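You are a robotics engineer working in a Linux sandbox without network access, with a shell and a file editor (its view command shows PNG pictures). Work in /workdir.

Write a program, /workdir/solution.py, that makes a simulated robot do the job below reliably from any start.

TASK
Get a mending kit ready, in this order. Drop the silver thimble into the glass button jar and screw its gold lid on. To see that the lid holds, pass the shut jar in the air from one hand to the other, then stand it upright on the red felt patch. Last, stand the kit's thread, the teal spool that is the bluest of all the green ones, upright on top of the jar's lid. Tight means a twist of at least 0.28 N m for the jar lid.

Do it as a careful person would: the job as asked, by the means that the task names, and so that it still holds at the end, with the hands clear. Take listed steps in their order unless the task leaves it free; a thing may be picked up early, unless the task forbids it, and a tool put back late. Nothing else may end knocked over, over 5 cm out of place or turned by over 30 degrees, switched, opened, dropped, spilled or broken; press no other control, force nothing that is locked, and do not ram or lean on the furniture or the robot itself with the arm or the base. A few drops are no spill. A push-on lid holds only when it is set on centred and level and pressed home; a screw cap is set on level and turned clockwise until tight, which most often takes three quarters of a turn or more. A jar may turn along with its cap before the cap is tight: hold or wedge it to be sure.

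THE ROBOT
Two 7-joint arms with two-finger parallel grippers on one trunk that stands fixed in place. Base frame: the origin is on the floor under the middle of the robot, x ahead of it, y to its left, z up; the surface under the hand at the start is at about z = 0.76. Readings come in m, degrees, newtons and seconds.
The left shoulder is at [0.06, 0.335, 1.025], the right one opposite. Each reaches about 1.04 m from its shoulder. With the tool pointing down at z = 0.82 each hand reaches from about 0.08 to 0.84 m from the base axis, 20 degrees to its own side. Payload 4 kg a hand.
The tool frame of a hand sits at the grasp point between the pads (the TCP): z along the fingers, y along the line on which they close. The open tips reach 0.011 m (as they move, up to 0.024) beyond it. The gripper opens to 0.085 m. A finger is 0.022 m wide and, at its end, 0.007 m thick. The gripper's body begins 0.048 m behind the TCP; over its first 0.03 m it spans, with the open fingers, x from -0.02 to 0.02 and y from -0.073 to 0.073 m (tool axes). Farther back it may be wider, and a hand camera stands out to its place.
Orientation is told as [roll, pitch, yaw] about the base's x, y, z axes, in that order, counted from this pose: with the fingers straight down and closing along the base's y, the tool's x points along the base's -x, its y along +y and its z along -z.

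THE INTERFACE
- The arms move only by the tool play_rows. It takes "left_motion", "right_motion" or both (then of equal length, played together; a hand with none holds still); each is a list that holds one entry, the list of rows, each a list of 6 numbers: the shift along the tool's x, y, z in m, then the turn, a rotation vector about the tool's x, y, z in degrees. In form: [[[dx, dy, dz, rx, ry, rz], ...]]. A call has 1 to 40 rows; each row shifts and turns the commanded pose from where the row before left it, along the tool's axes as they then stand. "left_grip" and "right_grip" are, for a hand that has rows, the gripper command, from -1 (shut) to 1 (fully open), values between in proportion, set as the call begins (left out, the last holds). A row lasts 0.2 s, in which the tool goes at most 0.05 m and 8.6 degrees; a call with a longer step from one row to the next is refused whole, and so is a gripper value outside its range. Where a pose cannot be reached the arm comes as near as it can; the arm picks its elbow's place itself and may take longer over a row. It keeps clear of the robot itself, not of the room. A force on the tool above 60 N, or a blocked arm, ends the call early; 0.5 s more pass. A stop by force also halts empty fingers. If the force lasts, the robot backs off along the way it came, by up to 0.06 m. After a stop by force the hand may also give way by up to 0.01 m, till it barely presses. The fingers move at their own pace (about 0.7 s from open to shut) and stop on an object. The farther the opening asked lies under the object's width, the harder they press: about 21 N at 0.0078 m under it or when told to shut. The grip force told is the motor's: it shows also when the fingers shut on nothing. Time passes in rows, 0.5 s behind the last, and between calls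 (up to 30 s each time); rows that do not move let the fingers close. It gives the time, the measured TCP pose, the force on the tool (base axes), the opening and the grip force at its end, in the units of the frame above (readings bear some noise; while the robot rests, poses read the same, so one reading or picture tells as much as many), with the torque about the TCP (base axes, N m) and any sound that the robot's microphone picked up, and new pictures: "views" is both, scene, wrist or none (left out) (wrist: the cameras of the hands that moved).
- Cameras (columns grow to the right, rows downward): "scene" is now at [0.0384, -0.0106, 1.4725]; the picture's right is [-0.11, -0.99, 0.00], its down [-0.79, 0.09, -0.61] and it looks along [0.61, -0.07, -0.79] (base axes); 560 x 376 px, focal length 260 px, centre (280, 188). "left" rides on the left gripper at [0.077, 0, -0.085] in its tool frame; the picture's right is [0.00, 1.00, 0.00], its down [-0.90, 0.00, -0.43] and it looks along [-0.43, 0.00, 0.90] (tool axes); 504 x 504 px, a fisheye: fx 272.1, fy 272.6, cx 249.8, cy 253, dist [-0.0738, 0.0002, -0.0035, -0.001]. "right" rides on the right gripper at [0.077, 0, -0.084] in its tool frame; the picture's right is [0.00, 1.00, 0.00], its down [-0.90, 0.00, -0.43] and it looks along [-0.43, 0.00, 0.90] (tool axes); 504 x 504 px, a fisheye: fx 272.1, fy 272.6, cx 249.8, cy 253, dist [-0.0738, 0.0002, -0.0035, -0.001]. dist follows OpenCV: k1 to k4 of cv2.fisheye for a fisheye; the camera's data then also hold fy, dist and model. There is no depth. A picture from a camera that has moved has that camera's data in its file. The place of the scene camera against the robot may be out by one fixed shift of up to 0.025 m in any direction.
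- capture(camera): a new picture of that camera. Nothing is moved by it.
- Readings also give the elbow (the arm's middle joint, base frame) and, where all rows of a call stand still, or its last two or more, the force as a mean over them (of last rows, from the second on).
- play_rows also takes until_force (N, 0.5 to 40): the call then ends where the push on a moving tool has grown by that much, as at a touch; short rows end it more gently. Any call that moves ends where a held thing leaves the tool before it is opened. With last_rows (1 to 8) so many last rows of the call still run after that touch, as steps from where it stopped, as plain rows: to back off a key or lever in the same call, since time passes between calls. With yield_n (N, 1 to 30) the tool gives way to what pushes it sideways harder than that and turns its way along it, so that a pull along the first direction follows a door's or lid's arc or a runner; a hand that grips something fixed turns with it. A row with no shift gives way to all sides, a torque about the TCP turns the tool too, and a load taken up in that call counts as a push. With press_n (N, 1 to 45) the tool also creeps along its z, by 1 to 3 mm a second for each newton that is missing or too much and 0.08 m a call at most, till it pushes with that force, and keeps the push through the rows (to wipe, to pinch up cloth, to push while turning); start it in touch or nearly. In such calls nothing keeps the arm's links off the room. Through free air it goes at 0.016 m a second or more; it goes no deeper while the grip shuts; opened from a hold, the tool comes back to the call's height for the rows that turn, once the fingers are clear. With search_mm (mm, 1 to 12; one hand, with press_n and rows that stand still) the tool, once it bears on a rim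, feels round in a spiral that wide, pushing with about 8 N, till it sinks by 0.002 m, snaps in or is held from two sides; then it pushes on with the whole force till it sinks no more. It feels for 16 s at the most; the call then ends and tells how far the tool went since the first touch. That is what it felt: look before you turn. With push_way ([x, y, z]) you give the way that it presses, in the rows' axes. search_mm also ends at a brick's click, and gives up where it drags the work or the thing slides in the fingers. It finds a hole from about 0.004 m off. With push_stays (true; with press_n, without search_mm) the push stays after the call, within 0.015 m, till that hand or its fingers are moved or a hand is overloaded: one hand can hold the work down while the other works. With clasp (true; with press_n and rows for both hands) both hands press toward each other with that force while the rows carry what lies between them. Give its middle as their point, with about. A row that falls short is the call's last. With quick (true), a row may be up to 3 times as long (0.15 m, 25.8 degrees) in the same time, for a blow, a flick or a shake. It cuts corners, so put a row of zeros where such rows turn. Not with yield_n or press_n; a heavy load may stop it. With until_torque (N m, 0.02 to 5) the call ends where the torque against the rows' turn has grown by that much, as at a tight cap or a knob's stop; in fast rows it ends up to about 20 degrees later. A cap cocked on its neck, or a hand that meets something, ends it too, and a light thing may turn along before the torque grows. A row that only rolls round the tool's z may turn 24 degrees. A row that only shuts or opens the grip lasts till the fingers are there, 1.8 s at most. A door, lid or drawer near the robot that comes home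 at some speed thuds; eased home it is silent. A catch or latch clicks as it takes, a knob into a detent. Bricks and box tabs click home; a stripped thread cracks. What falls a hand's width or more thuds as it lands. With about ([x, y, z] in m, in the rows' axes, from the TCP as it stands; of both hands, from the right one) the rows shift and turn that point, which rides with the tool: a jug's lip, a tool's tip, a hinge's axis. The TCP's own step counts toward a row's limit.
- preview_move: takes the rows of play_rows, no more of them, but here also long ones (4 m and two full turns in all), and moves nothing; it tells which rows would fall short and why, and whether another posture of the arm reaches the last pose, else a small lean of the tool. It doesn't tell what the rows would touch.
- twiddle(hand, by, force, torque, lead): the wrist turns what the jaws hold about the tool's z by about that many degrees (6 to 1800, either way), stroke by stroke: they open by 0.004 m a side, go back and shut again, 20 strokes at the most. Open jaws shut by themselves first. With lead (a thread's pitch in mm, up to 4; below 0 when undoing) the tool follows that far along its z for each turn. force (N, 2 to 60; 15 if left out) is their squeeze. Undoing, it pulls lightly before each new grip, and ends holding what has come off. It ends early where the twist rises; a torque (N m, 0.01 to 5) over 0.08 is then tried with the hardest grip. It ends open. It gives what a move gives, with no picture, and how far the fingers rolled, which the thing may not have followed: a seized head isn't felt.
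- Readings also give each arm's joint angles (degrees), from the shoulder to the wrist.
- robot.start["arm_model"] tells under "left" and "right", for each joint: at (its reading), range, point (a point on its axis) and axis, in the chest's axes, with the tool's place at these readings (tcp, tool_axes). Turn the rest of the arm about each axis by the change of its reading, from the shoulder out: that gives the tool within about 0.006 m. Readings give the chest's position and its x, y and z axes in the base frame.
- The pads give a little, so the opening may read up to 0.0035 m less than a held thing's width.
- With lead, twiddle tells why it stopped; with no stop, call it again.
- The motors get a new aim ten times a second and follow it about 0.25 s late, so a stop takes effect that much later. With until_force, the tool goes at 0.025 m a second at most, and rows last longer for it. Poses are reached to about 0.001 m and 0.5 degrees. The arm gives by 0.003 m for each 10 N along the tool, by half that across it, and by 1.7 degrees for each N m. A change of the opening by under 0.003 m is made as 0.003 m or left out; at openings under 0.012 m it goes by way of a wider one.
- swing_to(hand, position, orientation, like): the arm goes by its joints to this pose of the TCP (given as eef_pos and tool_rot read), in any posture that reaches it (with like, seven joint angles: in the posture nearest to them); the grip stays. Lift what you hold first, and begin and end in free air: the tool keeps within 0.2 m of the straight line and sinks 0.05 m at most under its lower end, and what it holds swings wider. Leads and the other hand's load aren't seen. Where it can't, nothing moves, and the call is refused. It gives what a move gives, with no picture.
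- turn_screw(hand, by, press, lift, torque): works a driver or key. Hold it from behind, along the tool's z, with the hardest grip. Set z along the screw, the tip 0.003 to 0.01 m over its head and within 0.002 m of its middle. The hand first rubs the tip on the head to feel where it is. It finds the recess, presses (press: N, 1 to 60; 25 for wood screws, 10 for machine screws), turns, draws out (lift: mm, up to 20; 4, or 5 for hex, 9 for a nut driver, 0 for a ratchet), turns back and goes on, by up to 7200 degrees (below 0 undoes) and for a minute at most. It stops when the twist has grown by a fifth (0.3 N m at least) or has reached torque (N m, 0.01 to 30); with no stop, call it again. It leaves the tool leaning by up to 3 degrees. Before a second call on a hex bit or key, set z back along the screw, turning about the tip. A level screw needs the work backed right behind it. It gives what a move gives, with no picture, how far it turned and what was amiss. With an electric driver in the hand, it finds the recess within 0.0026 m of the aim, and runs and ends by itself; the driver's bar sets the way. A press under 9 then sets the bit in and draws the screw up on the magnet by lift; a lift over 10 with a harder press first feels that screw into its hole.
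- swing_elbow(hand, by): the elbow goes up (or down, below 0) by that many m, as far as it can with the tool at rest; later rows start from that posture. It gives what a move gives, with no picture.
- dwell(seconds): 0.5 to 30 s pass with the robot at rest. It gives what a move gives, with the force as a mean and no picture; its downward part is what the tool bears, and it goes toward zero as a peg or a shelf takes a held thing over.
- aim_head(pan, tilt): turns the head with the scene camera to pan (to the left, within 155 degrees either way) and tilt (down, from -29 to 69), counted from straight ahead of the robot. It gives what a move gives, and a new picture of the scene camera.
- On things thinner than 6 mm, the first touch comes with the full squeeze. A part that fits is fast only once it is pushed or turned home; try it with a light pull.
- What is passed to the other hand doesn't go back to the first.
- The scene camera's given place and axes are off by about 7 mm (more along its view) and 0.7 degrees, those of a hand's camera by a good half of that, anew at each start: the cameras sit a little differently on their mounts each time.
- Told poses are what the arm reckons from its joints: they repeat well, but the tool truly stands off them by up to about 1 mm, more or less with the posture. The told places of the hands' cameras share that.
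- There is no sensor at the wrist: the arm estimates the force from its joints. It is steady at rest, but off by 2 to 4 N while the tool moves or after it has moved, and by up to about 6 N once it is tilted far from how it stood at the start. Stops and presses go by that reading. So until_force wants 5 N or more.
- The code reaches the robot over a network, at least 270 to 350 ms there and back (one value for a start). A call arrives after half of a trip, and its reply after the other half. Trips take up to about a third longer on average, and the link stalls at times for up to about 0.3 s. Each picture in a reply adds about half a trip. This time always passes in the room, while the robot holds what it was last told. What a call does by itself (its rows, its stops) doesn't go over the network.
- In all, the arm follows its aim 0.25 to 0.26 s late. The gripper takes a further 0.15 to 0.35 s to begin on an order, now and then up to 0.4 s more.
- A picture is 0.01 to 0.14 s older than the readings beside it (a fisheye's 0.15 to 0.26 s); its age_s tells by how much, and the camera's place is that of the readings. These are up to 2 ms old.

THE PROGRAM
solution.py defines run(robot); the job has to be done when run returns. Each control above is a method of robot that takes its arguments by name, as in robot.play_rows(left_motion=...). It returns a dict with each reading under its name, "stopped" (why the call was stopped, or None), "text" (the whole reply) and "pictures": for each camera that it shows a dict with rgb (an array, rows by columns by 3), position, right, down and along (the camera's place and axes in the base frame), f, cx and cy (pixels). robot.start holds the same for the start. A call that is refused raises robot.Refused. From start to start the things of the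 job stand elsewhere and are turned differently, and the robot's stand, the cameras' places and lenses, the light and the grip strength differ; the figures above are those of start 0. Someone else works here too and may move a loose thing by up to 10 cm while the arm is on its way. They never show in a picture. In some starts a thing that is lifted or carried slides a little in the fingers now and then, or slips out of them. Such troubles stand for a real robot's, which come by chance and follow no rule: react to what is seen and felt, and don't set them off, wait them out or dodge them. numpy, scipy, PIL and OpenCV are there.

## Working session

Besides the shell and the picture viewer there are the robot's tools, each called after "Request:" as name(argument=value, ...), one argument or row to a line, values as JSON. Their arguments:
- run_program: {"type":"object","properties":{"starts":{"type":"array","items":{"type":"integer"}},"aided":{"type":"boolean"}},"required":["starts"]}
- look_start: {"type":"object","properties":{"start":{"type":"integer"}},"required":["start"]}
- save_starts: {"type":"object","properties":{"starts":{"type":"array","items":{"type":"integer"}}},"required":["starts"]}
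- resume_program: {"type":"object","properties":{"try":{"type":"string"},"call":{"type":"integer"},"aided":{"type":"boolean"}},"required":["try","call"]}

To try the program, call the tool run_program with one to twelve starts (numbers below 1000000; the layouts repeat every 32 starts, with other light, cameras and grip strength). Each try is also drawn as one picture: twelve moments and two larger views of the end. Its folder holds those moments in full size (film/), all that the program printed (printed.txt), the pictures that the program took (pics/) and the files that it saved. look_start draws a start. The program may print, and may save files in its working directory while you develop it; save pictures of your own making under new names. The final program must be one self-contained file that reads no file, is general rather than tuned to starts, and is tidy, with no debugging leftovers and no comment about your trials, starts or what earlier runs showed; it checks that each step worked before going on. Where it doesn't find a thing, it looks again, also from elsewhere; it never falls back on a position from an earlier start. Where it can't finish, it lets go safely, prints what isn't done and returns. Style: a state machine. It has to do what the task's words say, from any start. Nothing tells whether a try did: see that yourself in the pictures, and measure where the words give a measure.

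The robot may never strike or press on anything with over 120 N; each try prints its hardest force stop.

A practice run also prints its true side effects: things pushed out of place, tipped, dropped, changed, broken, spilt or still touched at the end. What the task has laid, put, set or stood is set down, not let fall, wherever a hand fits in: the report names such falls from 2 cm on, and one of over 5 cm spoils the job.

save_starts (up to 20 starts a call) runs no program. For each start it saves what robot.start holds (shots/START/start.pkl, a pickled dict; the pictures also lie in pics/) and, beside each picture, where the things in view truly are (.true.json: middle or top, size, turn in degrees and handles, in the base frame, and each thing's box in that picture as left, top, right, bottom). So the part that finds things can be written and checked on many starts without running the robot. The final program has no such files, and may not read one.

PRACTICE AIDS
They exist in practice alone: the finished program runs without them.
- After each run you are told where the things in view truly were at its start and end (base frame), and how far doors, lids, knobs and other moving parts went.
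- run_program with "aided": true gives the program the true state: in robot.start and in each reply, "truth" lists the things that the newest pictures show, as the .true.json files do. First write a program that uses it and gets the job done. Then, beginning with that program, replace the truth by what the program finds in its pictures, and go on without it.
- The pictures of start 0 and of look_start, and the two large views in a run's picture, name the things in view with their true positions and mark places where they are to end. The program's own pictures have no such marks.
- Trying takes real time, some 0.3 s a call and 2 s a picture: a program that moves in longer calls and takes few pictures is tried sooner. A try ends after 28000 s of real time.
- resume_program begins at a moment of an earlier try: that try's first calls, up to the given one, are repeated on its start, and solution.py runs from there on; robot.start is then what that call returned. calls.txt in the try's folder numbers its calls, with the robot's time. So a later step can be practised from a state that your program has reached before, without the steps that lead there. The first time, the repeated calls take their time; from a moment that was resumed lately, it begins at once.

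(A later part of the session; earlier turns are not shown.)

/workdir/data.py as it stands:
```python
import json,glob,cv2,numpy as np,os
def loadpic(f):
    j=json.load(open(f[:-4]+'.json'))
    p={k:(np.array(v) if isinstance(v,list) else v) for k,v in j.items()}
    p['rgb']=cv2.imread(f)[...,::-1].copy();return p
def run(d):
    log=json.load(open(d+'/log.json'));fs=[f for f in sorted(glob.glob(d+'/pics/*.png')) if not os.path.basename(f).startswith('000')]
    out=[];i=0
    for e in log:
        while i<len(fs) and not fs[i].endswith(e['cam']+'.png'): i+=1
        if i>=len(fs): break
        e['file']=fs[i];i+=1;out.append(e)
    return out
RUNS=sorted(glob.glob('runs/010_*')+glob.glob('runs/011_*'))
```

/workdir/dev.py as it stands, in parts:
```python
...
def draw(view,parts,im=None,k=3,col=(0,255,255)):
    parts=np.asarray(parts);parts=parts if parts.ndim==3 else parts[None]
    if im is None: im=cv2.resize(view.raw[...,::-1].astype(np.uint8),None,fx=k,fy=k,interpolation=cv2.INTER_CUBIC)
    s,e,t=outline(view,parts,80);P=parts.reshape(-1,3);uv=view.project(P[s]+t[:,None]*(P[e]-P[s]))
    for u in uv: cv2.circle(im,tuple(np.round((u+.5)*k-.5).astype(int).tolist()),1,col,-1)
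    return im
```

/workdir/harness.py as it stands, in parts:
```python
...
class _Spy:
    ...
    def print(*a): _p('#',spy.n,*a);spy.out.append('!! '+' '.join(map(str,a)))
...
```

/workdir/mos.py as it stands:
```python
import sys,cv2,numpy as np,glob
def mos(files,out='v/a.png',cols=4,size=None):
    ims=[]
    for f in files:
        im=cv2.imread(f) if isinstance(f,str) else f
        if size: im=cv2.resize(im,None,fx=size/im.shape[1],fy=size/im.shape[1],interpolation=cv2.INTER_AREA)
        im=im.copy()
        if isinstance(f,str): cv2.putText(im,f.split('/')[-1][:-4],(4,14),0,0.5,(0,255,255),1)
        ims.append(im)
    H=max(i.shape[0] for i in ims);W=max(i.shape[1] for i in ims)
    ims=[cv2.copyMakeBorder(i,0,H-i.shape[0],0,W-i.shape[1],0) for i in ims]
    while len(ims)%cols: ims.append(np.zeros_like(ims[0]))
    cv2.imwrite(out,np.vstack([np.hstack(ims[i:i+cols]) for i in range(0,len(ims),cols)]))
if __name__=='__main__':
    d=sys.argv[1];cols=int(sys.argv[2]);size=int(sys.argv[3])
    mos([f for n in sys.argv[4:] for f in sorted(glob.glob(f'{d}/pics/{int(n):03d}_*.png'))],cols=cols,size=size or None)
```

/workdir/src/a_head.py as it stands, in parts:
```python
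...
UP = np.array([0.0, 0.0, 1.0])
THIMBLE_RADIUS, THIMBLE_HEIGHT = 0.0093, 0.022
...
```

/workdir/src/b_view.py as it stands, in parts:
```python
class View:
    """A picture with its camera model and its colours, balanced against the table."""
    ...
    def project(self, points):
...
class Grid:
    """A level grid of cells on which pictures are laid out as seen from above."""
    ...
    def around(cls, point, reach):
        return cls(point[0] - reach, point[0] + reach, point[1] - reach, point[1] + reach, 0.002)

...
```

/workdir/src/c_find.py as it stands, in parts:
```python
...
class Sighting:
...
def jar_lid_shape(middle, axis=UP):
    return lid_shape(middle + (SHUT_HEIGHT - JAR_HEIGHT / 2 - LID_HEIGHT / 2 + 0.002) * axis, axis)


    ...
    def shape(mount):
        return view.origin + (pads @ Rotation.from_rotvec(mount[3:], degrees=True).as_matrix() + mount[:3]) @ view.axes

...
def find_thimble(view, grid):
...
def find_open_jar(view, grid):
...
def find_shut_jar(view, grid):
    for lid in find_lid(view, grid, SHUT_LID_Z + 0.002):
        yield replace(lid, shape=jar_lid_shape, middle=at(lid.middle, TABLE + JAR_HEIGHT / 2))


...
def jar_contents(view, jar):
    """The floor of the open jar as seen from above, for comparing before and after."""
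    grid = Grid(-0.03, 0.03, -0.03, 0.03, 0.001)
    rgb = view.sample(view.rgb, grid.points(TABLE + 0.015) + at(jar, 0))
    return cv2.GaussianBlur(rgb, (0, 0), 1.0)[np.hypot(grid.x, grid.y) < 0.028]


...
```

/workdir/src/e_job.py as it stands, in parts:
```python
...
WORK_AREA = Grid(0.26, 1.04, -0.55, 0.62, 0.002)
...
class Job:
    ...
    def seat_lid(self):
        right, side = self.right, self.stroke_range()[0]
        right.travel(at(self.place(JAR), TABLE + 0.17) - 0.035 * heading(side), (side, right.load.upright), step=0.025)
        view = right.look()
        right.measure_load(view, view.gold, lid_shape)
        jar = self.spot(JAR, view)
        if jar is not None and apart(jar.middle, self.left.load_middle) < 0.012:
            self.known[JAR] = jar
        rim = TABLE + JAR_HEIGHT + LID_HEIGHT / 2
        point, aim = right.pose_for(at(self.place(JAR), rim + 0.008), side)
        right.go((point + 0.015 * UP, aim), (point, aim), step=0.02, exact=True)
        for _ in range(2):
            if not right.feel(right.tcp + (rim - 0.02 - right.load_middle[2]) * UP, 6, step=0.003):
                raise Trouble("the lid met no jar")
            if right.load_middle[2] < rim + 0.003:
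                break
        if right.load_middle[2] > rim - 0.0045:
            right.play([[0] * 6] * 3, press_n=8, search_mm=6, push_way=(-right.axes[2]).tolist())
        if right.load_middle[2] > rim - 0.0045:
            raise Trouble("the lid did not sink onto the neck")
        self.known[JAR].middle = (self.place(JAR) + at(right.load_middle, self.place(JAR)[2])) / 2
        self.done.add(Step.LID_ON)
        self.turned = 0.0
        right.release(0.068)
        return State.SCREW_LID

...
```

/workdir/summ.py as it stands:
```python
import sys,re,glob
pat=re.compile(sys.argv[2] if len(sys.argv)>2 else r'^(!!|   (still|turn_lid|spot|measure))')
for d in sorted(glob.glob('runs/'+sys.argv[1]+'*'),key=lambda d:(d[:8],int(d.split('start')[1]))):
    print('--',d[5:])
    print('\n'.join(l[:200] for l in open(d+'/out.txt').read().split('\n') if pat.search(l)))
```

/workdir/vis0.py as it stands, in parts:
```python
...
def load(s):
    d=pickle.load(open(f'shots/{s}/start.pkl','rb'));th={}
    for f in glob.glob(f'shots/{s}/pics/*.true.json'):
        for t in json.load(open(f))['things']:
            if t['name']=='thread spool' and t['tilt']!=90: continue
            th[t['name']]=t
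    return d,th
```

View /workdir/runs/014_start21/film.png

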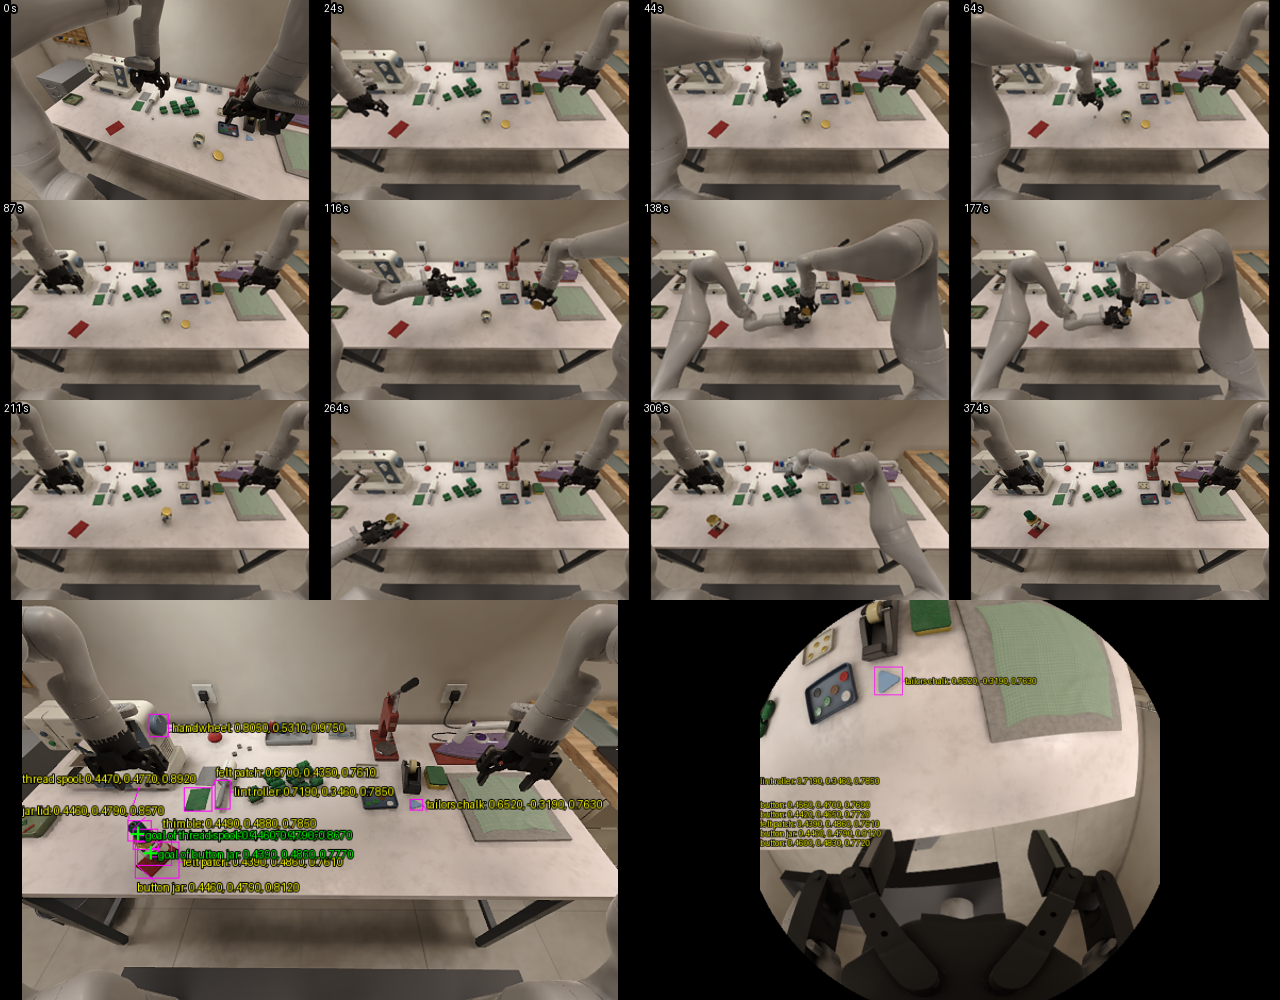

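```bash
cd /workdir && cat dev.py; ls runs/014_start21/pics | head -80 | tr '\n' ' '; ls runs/014_start29/pics | tr '\n' ' '; python3 - <<'E'
import json
t=json.load(open('shots/29/pics/000_scene.true.json')) if __import__('os').path.exists('shots/29/pics/000_scene.true.json') else None
print([ (x['name'],x['centre']) for x in (t if isinstance(t,list) else t.get('things',[]))] if t else __import__('os').listdir('shots/29'))
E
```

```text
import glob,sys
src=''.join(open(f).read() for f in sorted(glob.glob('/workdir/src/[a-z]_*.py')))
exec(compile(src,'all','exec'),globals())
from data import loadpic,run as runlog,RUNS
from mos import mos
np.set_printoptions(precision=2,suppress=True,linewidth=200)
def draw(view,parts,im=None,k=3,col=(0,255,255)):
    parts=np.asarray(parts);parts=parts if parts.ndim==3 else parts[None]
    if im is None: im=cv2.resize(view.raw[...,::-1].astype(np.uint8),None,fx=k,fy=k,interpolation=cv2.INTER_CUBIC)
    s,e,t=outline(view,parts,80);P=parts.reshape(-1,3);uv=view.project(P[s]+t[:,None]*(P[e]-P[s]))
    for u in uv: cv2.circle(im,tuple(np.round((u+.5)*k-.5).astype(int).tolist()),1,col,-1)
    return im
000_left.json 000_left.png 000_right.json 000_right.png 000_scene.json 000_scene.png 005_left.json 005_left.png 006_right.json 006_right.png 007_scene.json 007_scene.png 009_left.json 009_left.png 013_left.json 013_left.png 017_left.json 017_left.png 030_scene.json 030_scene.png 032_left.json 032_left.png 037_left.json 037_left.png 041_left.json 041_left.png 047_left.json 047_left.png 050_left.json 050_left.png 053_left.json 053_left.png 058_right.json 058_right.png 062_right.json 062_right.png 073_left.json 073_left.png 075_left.json 075_left.png 080_right.json 080_right.png 123_scene.json 123_scene.png 125_right.json 125_right.png 131_left.json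 131_left.png 149_left.json 149_left.png 154_scene.json 154_scene.png 156_right.json 156_right.png 161_right.json 161_right.png 164_right.json 164_right.png 176_left.json 176_left.png 180_left.json 180_left.png 186_left.json 186_left.png 189_left.json 189_left.png 194_left.json 194_left.png 000_left.json 000_left.png 000_right.json 000_right.png 000_scene.json 000_scene.png 005_left.json 005_left.png 006_right.json 006_right.png 007_scene.json 007_scene.png 010_left.json 010_left.png 015_right.json 015_right.png 020_right.json 020_right.png 033_scene.json 033_scene.png 035_right.json 035_right.png 041_right.json 041_right.png 044_right.json 044_right.png 051_right.json 051_right.png 053_right.json 053_right.png 057_right.json 057_right.png 060_right.json 060_right.png 064_right.json 064_right.png 075_left.json 075_left.png 077_left.json 077_left.png 082_right.json 082_right.png 133_left.json 133_left.png 138_scene.json 138_scene.png 140_right.json 140_right.png 146_right.json 146_right.png 149_right.json 149_right.png 162_left.json 162_left.png 165_left.json 165_left.png 171_left.json 171_left.png 173_left.json 173_left.png 178_left.json 178_left.png [('thimble', [0.497, 0.076, 0.771]), ('button jar', [0.421, -0.243, 0.809]), ('felt patch', [0.445, 0.276, 0.761]), ('thread spool', [0.908, -0.011, 0.778]), ('jar lid', [0.52, -0.25, 0.767]), ('button', [0.415, -0.256, 0.769]), ('button', [0.413, -0.232, 0.769]), ('button', [0.435, -0.242, 0.769]), ('button', [0.427, -0.231, 0.766])]
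```

```bash
cd /workdir && cat data.py mos.py && python3 - <<'E'
from dev import *
import json
d='runs/014_start21/'
v=View(loadpic(d+'pics/032_left'))
im=cv2.resize(v.raw[...,::-1].astype(np.uint8),None,fx=2,fy=2,interpolation=cv2.INTER_CUBIC)
for s in find_thimble(v,WORK_AREA): draw(v,s.body,im,2);print(s.middle,s.support,s.lying)
L=json.load(open(d+'log.json'))
e=[x for x in L if x['call']==104][0]
v2=View(loadpic(d+'pics/131_left'),np.array(e['mount']))
t=np.array(e['truth']['button jar']['centre'])
im2=None
for s in find_shut_jar(v2,Grid.around(t,0.1)): im2=draw(v2,s.body,im2,5);print(s.middle-t,s.support)
im2=draw(v2,jar_lid_shape(t),im2,5,(255,0,0))
u=(v2.project(t+0.04*UP)*5).astype(int)
c=im2[max(u[1]-300,0):max(u[1]-300,0)+600,u[0]-300:u[0]+300]
out=np.zeros((600,1608,3),np.uint8);out[:,:1008]=im[:600];out[:c.shape[0],1008:1008+c.shape[1]]=c
cv2.imwrite('v/a.png',out)
E
```

```text
import json,glob,cv2,numpy as np,os
def loadpic(f):
    j=json.load(open(f[:-4]+'.json'))
    p={k:(np.array(v) if isinstance(v,list) else v) for k,v in j.items()}
    p['rgb']=cv2.imread(f)[...,::-1].copy();return p
def run(d):
    log=json.load(open(d+'/log.json'));fs=[f for f in sorted(glob.glob(d+'/pics/*.png')) if not os.path.basename(f).startswith('000')]
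    out=[];i=0
    for e in log:
        while i<len(fs) and not fs[i].endswith(e['cam']+'.png'): i+=1
        if i>=len(fs): break
        e['file']=fs[i];i+=1;out.append(e)
    return out
RUNS=sorted(glob.glob('runs/010_*')+glob.glob('runs/011_*'))
import sys,cv2,numpy as np,glob
def mos(files,out='v/a.png',cols=4,size=None):
    ims=[]
    for f in files:
        im=cv2.imread(f) if isinstance(f,str) else f
        if size: im=cv2.resize(im,None,fx=size/im.shape[1],fy=size/im.shape[1],interpolation=cv2.INTER_AREA)
        im=im.copy()
        if isinstance(f,str): cv2.putText(im,f.split('/')[-1][:-4],(4,14),0,0.5,(0,255,255),1)
        ims.append(im)
    H=max(i.shape[0] for i in ims);W=max(i.shape[1] for i in ims)
    ims=[cv2.copyMakeBorder(i,0,H-i.shape[0],0,W-i.shape[1],0) for i in ims]
    while len(ims)%cols: ims.append(np.zeros_like(ims[0]))
    cv2.imwrite(out,np.vstack([np.hstack(ims[i:i+cols]) for i in range(0,len(ims),cols)]))
if __name__=='__main__':
    d=sys.argv[1];cols=int(sys.argv[2]);size=int(sys.argv[3])
    mos([f for n in sys.argv[4:] for f in sorted(glob.glob(f'{d}/pics/{int(n):03d}_*.png'))],cols=cols,size=size or None)Traceback (most recent call last):
  File "<stdin>", line 4, in <module>
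  File "/workdir/data.py", line 3, in loadpic
    j=json.load(open(f[:-4]+'.json'))
                ~~~~^^^^^^^^^^^^^^^^
FileNotFoundError: [Errno 2] No such file or directory: 'runs/014_start21/pics/032_.json'
```

```bash
cd /workdir && python3 - <<'E'
from dev import *
import json
d='runs/014_start21/'
v=View(loadpic(d+'pics/032_left.png'))
im=cv2.resize(v.raw[...,::-1].astype(np.uint8),None,fx=2,fy=2,interpolation=cv2.INTER_CUBIC)
for s in find_thimble(v,WORK_AREA): draw(v,s.body,im,2);print(s.middle,s.support,s.lying)
L=json.load(open(d+'log.json'))
e=[x for x in L if x['call']==104][0]
v2=View(loadpic(d+'pics/131_left.png'),np.array(e['mount']))
t=np.array(e['truth']['button jar']['centre'])
im2=None
for s in find_shut_jar(v2,Grid.around(t,0.1)): im2=draw(v2,s.body,im2,5);print((s.middle-t)*1e3,s.support)
im2=draw(v2,jar_lid_shape(t),im2,5,(255,0,0))
u=(v2.project(t+0.04*UP)*5).astype(int)
c=im2[max(u[1]-300,0):max(u[1]-300,0)+600,u[0]-300:u[0]+300]
out=np.zeros((600,1608,3),np.uint8);out[:,:1008]=im[:600];out[:c.shape[0],1008:1008+c.shape[1]]=c
cv2.imwrite('v/a.png',out)
E
```

```text
[0.52 0.16 0.77] 1.0 False
[-3.3  10.55  0.  ] 0.7
```

View /workdir/v/a.png

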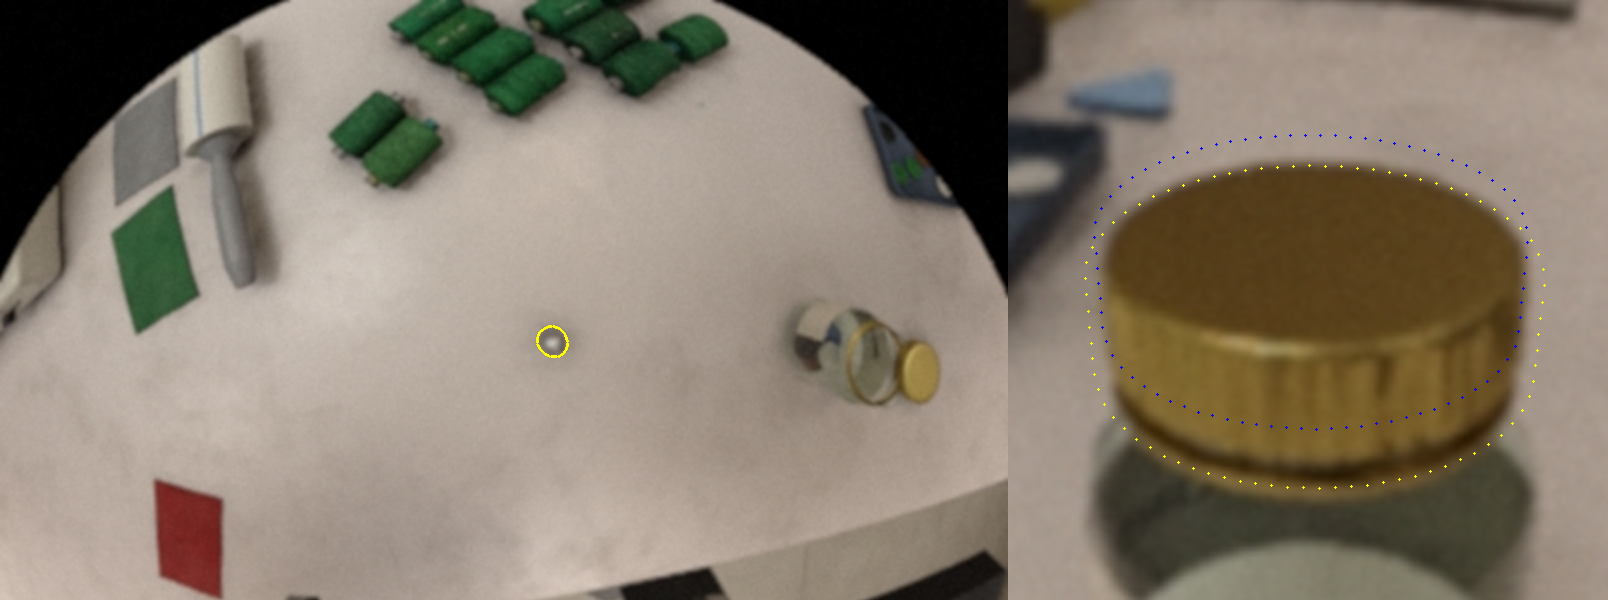

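```bash
cd /workdir && python3 - <<'E'
from dev import *
d='runs/014_start21/'
ims=[]
for n in ('156_right','005_left','030_scene'):
    v=View(loadpic(d+'pics/'+n+'.png'))
    im=cv2.resize(v.raw[...,::-1].astype(np.uint8),None,fx=4,fy=4,interpolation=cv2.INTER_CUBIC)
    for s in find_thimble(v,WORK_AREA): draw(v,s.body,im,4);print(n,s.middle,s.support,s.lying, 2*THIMBLE_RADIUS*v.focal[0]/np.linalg.norm(s.middle-v.origin))
    u=(v.project(np.array([0.9,0.25,0.77]))*4).astype(int)
    x0,y0=max(u[0]-260,0),max(u[1]-260,0)
    ims.append(im[y0:y0+520,x0:x0+520])
mos(ims,cols=3)
E
```

```text
156_right [0.94 0.28 0.77] 0.767935546875 False 9.06841020742982
156_right [0.95 0.33 0.77] 0.6994375 True 8.531449687681292
005_left [0.59 0.28 0.77] 1.0 False 13.45823601628629
005_left [0.62 0.34 0.77] 0.582859375 False 14.026707346491053
030_scene [0.87 0.34 0.77] 0.8776406250000001 True 4.170625454296822
030_scene [0.9  0.28 0.77] 0.9 True 4.137576014912979
030_scene [0.5  0.15 0.77] 0.775 True 5.557245092933527
030_scene [0.92 0.33 0.77] 0.9751562500000001 False 4.0577011784826755
030_scene [ 0.81 -0.15  0.77] 0.736083984375 True 4.514106056963932
```

View /workdir/v/a.png

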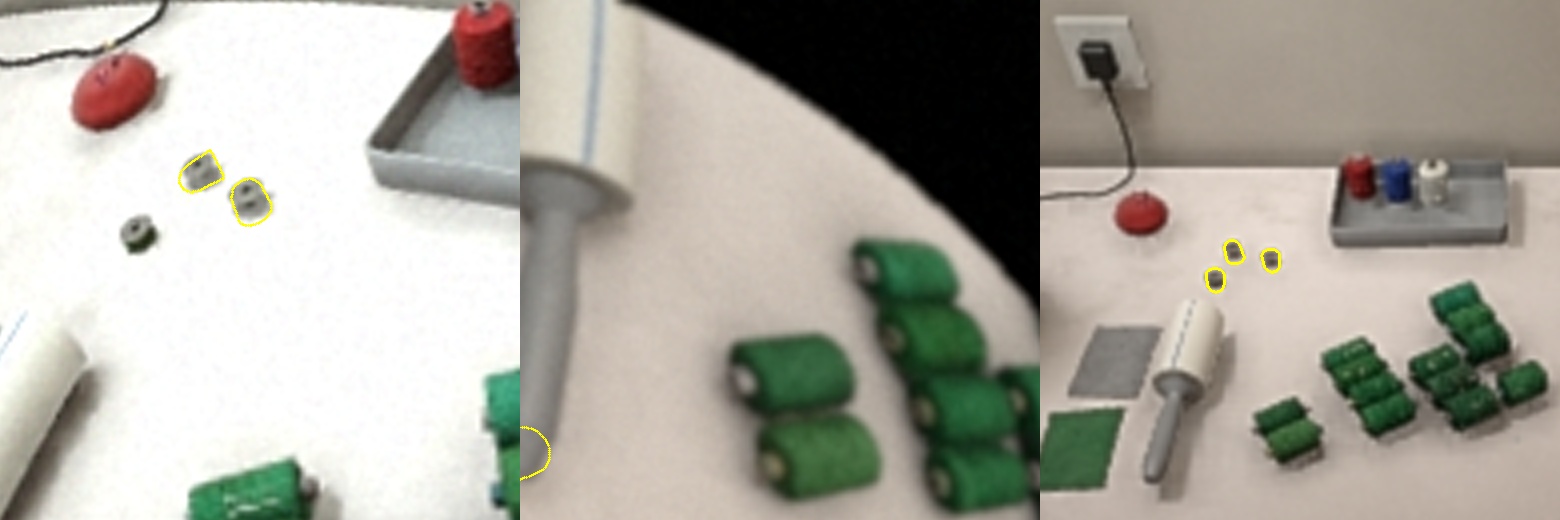

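```bash
cd /workdir && for r in 013 014; do python3 summ.py $r 'measure_load' | tr '\n' ' ' | sed 's/-- /\n/g; s/   measure_load//g; s/  */ /g'; done; echo; grep -c search_mm runs/01[34]_*/out.txt | tr '\n' ' ' | sed 's/runs.//g; s/.out.txt//g'; python3 - <<'E'
from dev import *
import glob
for d in sorted(glob.glob('runs/013_*')+glob.glob('runs/014_*')):
    L=runlog(d)
    a=[e for e in L if e['tag']=='drop_thimble'];b=[e for e in L if e['tag']=='check_thimble']
    def c(e):
        v=View(loadpic(e['file']),np.array(e['mount']));j=max(find_open_jar(v,Grid.around(e['truth']['button jar']['centre'],0.08)),key=lambda s:s.support)
        return jar_contents(v,j.middle)
    before,after=c(a[-2]),c(b[-1])
    ch=np.abs(after*np.median(before/(after+0.01))-before).max(axis=1)
    print(d[-7:],[(ch>t).sum() for t in (0.1,0.15,0.2)],end='; ')
E
```

```text
013_start13 [ 0. -0. 16.3] 0.0 true [-1.2 -0.1 15.8] [-1.5 0. 9.4] -90.0 true [-0.9 -0.9 7.9] [-0.6 0. 7.7] -90.0 true [-1.8 -0.1 8.6] 
013_start14 [ 1.7 0. 18.1] 0.0 true [ 0.9 0.3 17.1] [-0.2 0. 11.1] -90.0 true [ 0. -0.2 10.1] [ 1.7 -0. 10.5] -90.0 true [ 0. -0.5 10.4] 
013_start15 [ 0.9 0. 16.4] 0.0 true [ 0.2 -0.3 16.1] [-0.8 0. 8.9] -90.0 true [-0.7 -0.7 8.8] [0.2 0. 7.8] -90.0 true [-0.2 -0.3 8.9] 
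013_start16 [ 1.1 -0. 17.7] 0.0 true [ 1.3 -0.7 17.1] [-2.7 -0. 12.2] -90.0 true [-0.3 0.3 10.9] [-0.1 -0. 12.6] -90.0 true [-0. 0. 10.9] 
013_start17 [ 0.2 -0. 16.5] 0.0 true [-0.4 0.5 16.2] [-1.5 0. 11.4] -90.0 true [-0.8 0.9 10.2] [-0.3 -0. 8.4] -90.0 true [-0.5 -0.4 9.4] 
013_start18 [ 1. -0. 17.9] 0.0 true [ 0.2 0.4 17.2] [-2.4 0. 11.3] -90.0 true [-1.3 0.6 10.1] [-1.1 0. 9. ] -90.0 true [-0.8 0.1 10.2] 
013_start19 [ 0.5 -0. 14.5] 0.0 true [-0.6 -0.1 14.6] [-0.7 0. 10.7] -90.0 true [ 0.1 -0. 10.9] [0.3 0. 8.8] -90.0 true [ 1. 0.2 11.1] 
013_start20 [-0.5 -0. 13.5] 0.0 true [-1.1 0.7 13.6] [-1.3 0. 8.9] -90.0 true [-0.3 -0.2 8.9] [-0.1 -0. 7.3] -90.0 true [-1.9 -0.4 7.9] 
014_start21 [ 1.1 0. 11.7] 0.0 true [ 0.2 -0.1 10.9] [-4.7 0. 10.7] -90.0 true [-1.5 0.4 9. ] [-2.8 -0. 10.4] -90.0 true [-1.4 0.8 9.2] 
014_start22 [ 1.8 0. 16.6] 0.0 true [-0.1 -0.7 15.9] [-1.8 -0. 10.7] -90.0 true [-0.7 -0.3 8.8] [ 0.2 0. 10. ] -90.0 true [-0.3 -0.5 9.1] 
014_start23 [ 1.5 -0. 17.6] 0.0 true [-0.3 -0.6 17.5] [ 0.2 0. 10.2] -90.0 true [ 1.3 -0.2 9.9] [ 1. -0. 8.9] -90.0 true [ 0.8 -0.2 9.6] 
014_start24 [ 0.7 -0. 16.8] 0.0 true [ 0.2 -0. 17. ] [-0.3 -0. 9.2] -90.0 true [-0.6 -0.8 8.4] [ 0.6 -0. 7.9] -90.0 true [ 0.6 -0.5 8.2] 
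014_start25 [ 1.1 -0. 16.8] 0.0 true [ 1.2 -1. 15.9] [0.2 0. 7.9] -90.0 true [-0.2 -0.1 8.5] [ 0.6 -0. 7.7] -90.0 true [ 0.5 -0.4 7.8] 
014_start26 [ 2.3 0. 15.7] 0.0 true [ 0.4 0.6 16.8] [-0.3 -0. 10.5] -90.0 true [-0.6 0.4 9.8] [ 1.3 -0. 11.2] -90.0 true [-0.8 0.3 11. ] 
014_start27 [-0. 0. 17.5] 0.0 true [-0.7 -0.9 16.7] [-2.4 -0. 10.2] -90.0 true [-1.6 -0.4 9. ] [-1. -0. 9.4] -90.0 true [-1.5 -0. 9.3] 
014_start28 [ 1. -0. 15.9] 0.0 true [ 0.4 0.1 15.6] [-0.1 -0. 9.1] -90.0 true [-1. -0.5 8.8] [ 1.2 -0. 9. ] -90.0 true [-0.5 0.3 10. ] 
014_start29 [ 0.8 -0. 16. ] 0.0 true [-0.7 0.8 16.9] [-0.9 -0. 9.5] -90.0 true [-0.4 0.2 8.7] [ 1.2 -0. 10.3] -90.0 true [ 0.1 -0.2 9.6] 
014_start30 [ 0.6 0. 17.2] 0.0 true [ 0.1 -0.1 16.5] [-1.6 0. 11.3] -90.0 true [-0.9 0.1 10.4] [-1.2 0. 9.9] -90.0 true [-1.2 0.3 10.6] 
014_start31 [ 0.6 0. 16.9] 0.0 true [-0.8 0.5 16.7] [-1.6 0. 10.1] -90.0 true [ 0. -0.3 9.8] [-0.4 0. 9.1] -90.0 true [-0.5 -0.1 10.1] 
014_start32 [ 0.7 -0. 18.5] 0.0 true [ 0.3 0.4 17.7] [-0.2 0. 11.8] -90.0 true [ 0.2 -0.1 10. ] [ 0.9 -0. 9.5] -90.0 true [-0.7 -0.4 9.9] 
013_start13:0 013_start14:0 013_start15:1 013_start16:1 013_start17:1 013_start18:1 013_start19:1 013_start20:0 014_start21:0 014_start22:1 014_start23:1 014_start24:1 014_start25:1 014_start26:1 014_start27:0 014_start28:1 014_start29:0 014_start30:0 014_start31:1 014_start32:0 start13 [np.int64(460), np.int64(306), np.int64(229)]; start14 [np.int64(375), np.int64(205), np.int64(143)]; start15 [np.int64(551), np.int64(343), np.int64(246)]; start16 [np.int64(443), np.int64(222), np.int64(149)]; start17 [np.int64(378), np.int64(262), np.int64(186)]; start18 [np.int64(560), np.int64(294), np.int64(214)]; start19 [np.int64(431), np.int64(317), np.int64(181)]; start20 [np.int64(463), np.int64(250), np.int64(116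)]; start21 [np.int64(393), np.int64(253), np.int64(202)]; start22 [np.int64(665), np.int64(469), np.int64(352)]; start23 [np.int64(424), np.int64(241), np.int64(167)]; start24 [np.int64(567), np.int64(397), np.int64(299)]; start25 [np.int64(421), np.int64(298), np.int64(195)]; start26 [np.int64(455), np.int64(209), np.int64(126)]; start27 [np.int64(293), np.int64(156), np.int64(129)]; start28 [np.int64(468), np.int64(277), np.int64(205)]; start29 [np.int64(445), np.int64(248), np.int64(180)]; start30 [np.int64(526), np.int64(339), np.int64(225)]; start31 [np.int64(452), np.int64(327), np.int64(244)]; start32 [np.int64(412), np.int64(244), np.int64(187)]; 
```

```bash
cd /workdir && for s in 21 22 23 24 26 28; do echo == $s; awk '/^== seat_lid/,/^== screw_lid/' runs/014_start$s/out.txt | sed 's/ q\[[^]]*\]//; s/stopped in row/stop/; s/the force on the tool changed by as much as was asked; the commanded pose is now the measured one//; s/.push_way.*}//' | grep -v LOOK | cut -c1-250 | tail -n +4; done
```

```text
== 21
   measure_load [ 1.1  0.  11.7] 0.0 true [ 0.2 -0.1 10.9]
   spot jar [ 0.5004 -0.0334  0.809 ] ax0 s0.82 err[-0.6 -0.4  0. ]
64 r play_ t130.4 [0.5001, -0.0331, 0.8857] F[1.6, -0.6, 0.5] Tz-0.02 w0.0538 21.9  
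      ~jar lid [0.501, -0.033, 0.875] y-82.0 t0
65 r play_ t133.0 [0.4998, -0.0332, 0.8679] F[1.2, 0.4, 3.4] Tz0.02 w0.0538 21.9 {'until_force': 6} ["stop 9 (right hand): the force on the tool changed by as much as was asked; the commanded pose now lies on the row's line, as far along as t"]
      ~jar lid [0.501, -0.033, 0.857] y-82.0 t0
66 r play_ t134.6 [0.4998, -0.0332, 0.8678] F[0.7, 0.3, 2.8] Tz0.01 w0.0685 0.1 {'right_grip': 0.6000000000000001} 
== screw_lid
== 22
   measure_load [ 1.8  0.  16.6] 0.0 true [-0.1 -0.7 15.9]
   spot jar [0.4243 0.0266 0.809 ] ax0 s0.76 err[-0.7 -1.4  0. ]
46 r play_ t100.6 [0.423, 0.0272, 0.8893] F[-0.1, 0.0, -0.7] Tz0.25 w0.0544 22.7  
      ~jar lid [0.423, 0.028, 0.873] y-109.0 t1
47 r play_ t101.6 [0.4228, 0.0285, 0.8903] F[0.2, 0.7, 0.6] Tz0.12 w0.0544 22.6  
48 r play_ t103.6 [0.4223, 0.0282, 0.8811] F[-1.8, 0.4, 2.8] Tz0.04 w0.0544 22.9 {'until_force': 6} ["stop 6 (right hand): the force on the tool changed by as much as was asked; the commanded pose now lies on the row's line, as far along as t"]
      ~jar lid [0.423, 0.028, 0.865] y-109.0 t2
49 r play_ t109.2 [0.4248, 0.0274, 0.8727] F[-0.1, -0.3, 0.3] Tz0.07 w0.0544 22.4 {'press_n': 8, 'search_mm': 6,  ['the right tool went since the first touch: [0.0022, -0.0012, -0.0078]', 'stop 3 (right hand): it sank and bears again, or is held from
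      ~jar lid [0.425, 0.028, 0.857] y-109.0 t0
50 r play_ t110.7 [0.4249, 0.0274, 0.8727] F[0.2, -0.4, 0.2] Tz0.04 w0.0685 0.1 {'right_grip': 0.6000000000000001} 
== screw_lid
== 23
   measure_load [ 1.5 -0.  17.6] 0.0 true [-0.3 -0.6 17.5]
   spot jar [ 0.3816 -0.1149  0.809 ] ax0 s0.85 err[-0.4 -0.9  0. ]
45 r play_ t94.2 [0.3804, -0.1138, 0.8916] F[1.2, 0.3, 0.0] Tz-0.04 w0.0542 32.1  
      ~jar lid [0.381, -0.113, 0.874] y-112.0 t1
46 r play_ t96.0 [0.3809, -0.1134, 0.8828] F[1.1, -0.6, -0.1] Tz-0.04 w0.0542 32.4 {'until_force': 6} ["stop 5 (right hand): the force on the tool changed by as much as was asked; the commanded pose now lies on the row's line, as far along as t"]
      ~jar lid [0.382, -0.113, 0.865] y-112.0 t0
47 r play_ t100.1 [0.3798, -0.1126, 0.8772] F[1.2, -1.0, 0.7] Tz-0.04 w0.0542 32.9 {'press_n': 8, 'search_mm': 6,  ['the right tool went since the first touch: [-0.0017, 0.0006, -0.0053]', 'stop 3 (right hand): it sank and bears again, or is held fro
      ~jar lid [0.38, -0.112, 0.861] y-112.0 t13
48 r play_ t101.7 [0.3798, -0.1126, 0.8772] F[1.0, -0.7, 0.0] Tz-0.03 w0.0679 0.1 {'right_grip': 0.6000000000000001} 
      ~jar lid [0.382, -0.114, 0.857] y-111.0 t0
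== screw_lid
== 24
   measure_load [ 0.7 -0.  16.8] 0.0 true [ 0.2 -0.  17. ]
   spot jar [ 0.5398 -0.0162  0.809 ] ax0 s0.88 err[-0.2  0.8  0. ]
45 r play_ t95.3 [0.5395, -0.0154, 0.8908] F[0.3, -1.2, -0.6] Tz-0.14 w0.054 39.7  
      ~jar lid [0.54, -0.016, 0.874] y-79.0 t0
46 r play_ t97.3 [0.54, -0.0151, 0.8818] F[0.5, -0.8, 0.3] Tz0.11 w0.054 39.8 {'until_force': 6} ["stop 6 (right hand): the force on the tool changed by as much as was asked; the commanded pose now lies on the row's line, as far along as t"]
      ~jar lid [0.54, -0.015, 0.865] y-79.0 t0
47 r play_ t102.9 [0.5384, -0.0163, 0.8737] F[-0.2, -1.0, 0.8] Tz-0.03 w0.054 39.9 {'press_n': 8, 'search_mm': 6,  ['the right tool went since the first touch: [-0.0016, -0.0013, -0.0083]', 'stop 3 (right hand): it sank and bears again, or is held fr
      ~jar lid [0.539, -0.017, 0.857] y-79.0 t0
48 r play_ t104.3 [0.5384, -0.0163, 0.8737] F[-0.8, -1.0, 0.3] Tz-0.02 w0.0677 0.0 {'right_grip': 0.6000000000000001} 
== screw_lid
== 26
   measure_load [ 2.3  0.  15.7] 0.0 true [ 0.4  0.6 16.8]
   spot jar [ 0.4277 -0.1047  0.809 ] ax0 s0.85 err[-0.3 -0.7  0. ]
45 r play_ t92.1 [0.4256, -0.1039, 0.8889] F[-2.5, -0.1, -0.1] Tz0.09 w0.054 41.5  
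      ~jar lid [0.426, -0.105, 0.872] y-102.0 t0
46 r play_ t93.7 [0.4253, -0.104, 0.8825] F[-1.5, -0.9, 1.2] Tz0.02 w0.054 41.5 {'until_force': 6} ["stop 4 (right hand): the force on the tool changed by as much as was asked; the commanded pose now lies on the row's line, as far along as t"]
      ~jar lid [0.425, -0.105, 0.865] y-102.0 t0
47 r play_ t96.6 [0.4273, -0.1028, 0.8742] F[-1.8, -1.0, 2.0] Tz0.11 w0.054 41.1 {'press_n': 8, 'search_mm': 6,  ['the right tool went since the first touch: [0.0011, 0.0008, -0.0079]', 'stop 3 (right hand): it sank and bears again, or is held from t
      ~thimble [0.429, -0.106, 0.782] y-138.0 t1
      ~jar lid [0.427, -0.103, 0.857] y-102.0 t1
48 r play_ t98.0 [0.4272, -0.1028, 0.8742] F[-2.4, -1.0, 0.8] Tz0.11 w0.068 0.0 {'right_grip': 0.6000000000000001} 
== screw_lid
== 28
   measure_load [ 1.  -0.  15.9] 0.0 true [ 0.4  0.1 15.6]
   spot jar [0.459  0.0069 0.809 ] ax0 s0.82 err[-1.   0.9  0. ]
56 r play_ t122.5 [0.4589, 0.0073, 0.8898] F[-0.5, 0.1, -0.6] Tz-0.03 w0.0541 44.6  
      ~jar lid [0.459, 0.007, 0.874] y-107.0 t0
57 r play_ t124.4 [0.4587, 0.0079, 0.8814] F[0.3, 0.8, 0.7] Tz0.05 w0.0541 44.2 {'until_force': 6} ["stop 5 (right hand): the force on the tool changed by as much as was asked; the commanded pose now lies on the row's line, as far along as t"]
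      ~jar lid [0.459, 0.007, 0.866] y-107.0 t1
58 r play_ t128.3 [0.4592, 0.0063, 0.8726] F[0.1, 1.5, 0.2] Tz0.04 w0.0541 44.0 {'press_n': 8, 'search_mm': 6,  ['the right tool went since the first touch: [-0.0002, -0.0017, -0.0085]', 'stop 3 (right hand): it sank and bears again, or is held from 
      ~jar lid [0.459, 0.006, 0.857] y-107.0 t0
59 r play_ t129.7 [0.4592, 0.0063, 0.8725] F[-1.3, 0.8, -0.1] Tz0.03 w0.068 0.1 {'right_grip': 0.6000000000000001} 
== screw_lid
```

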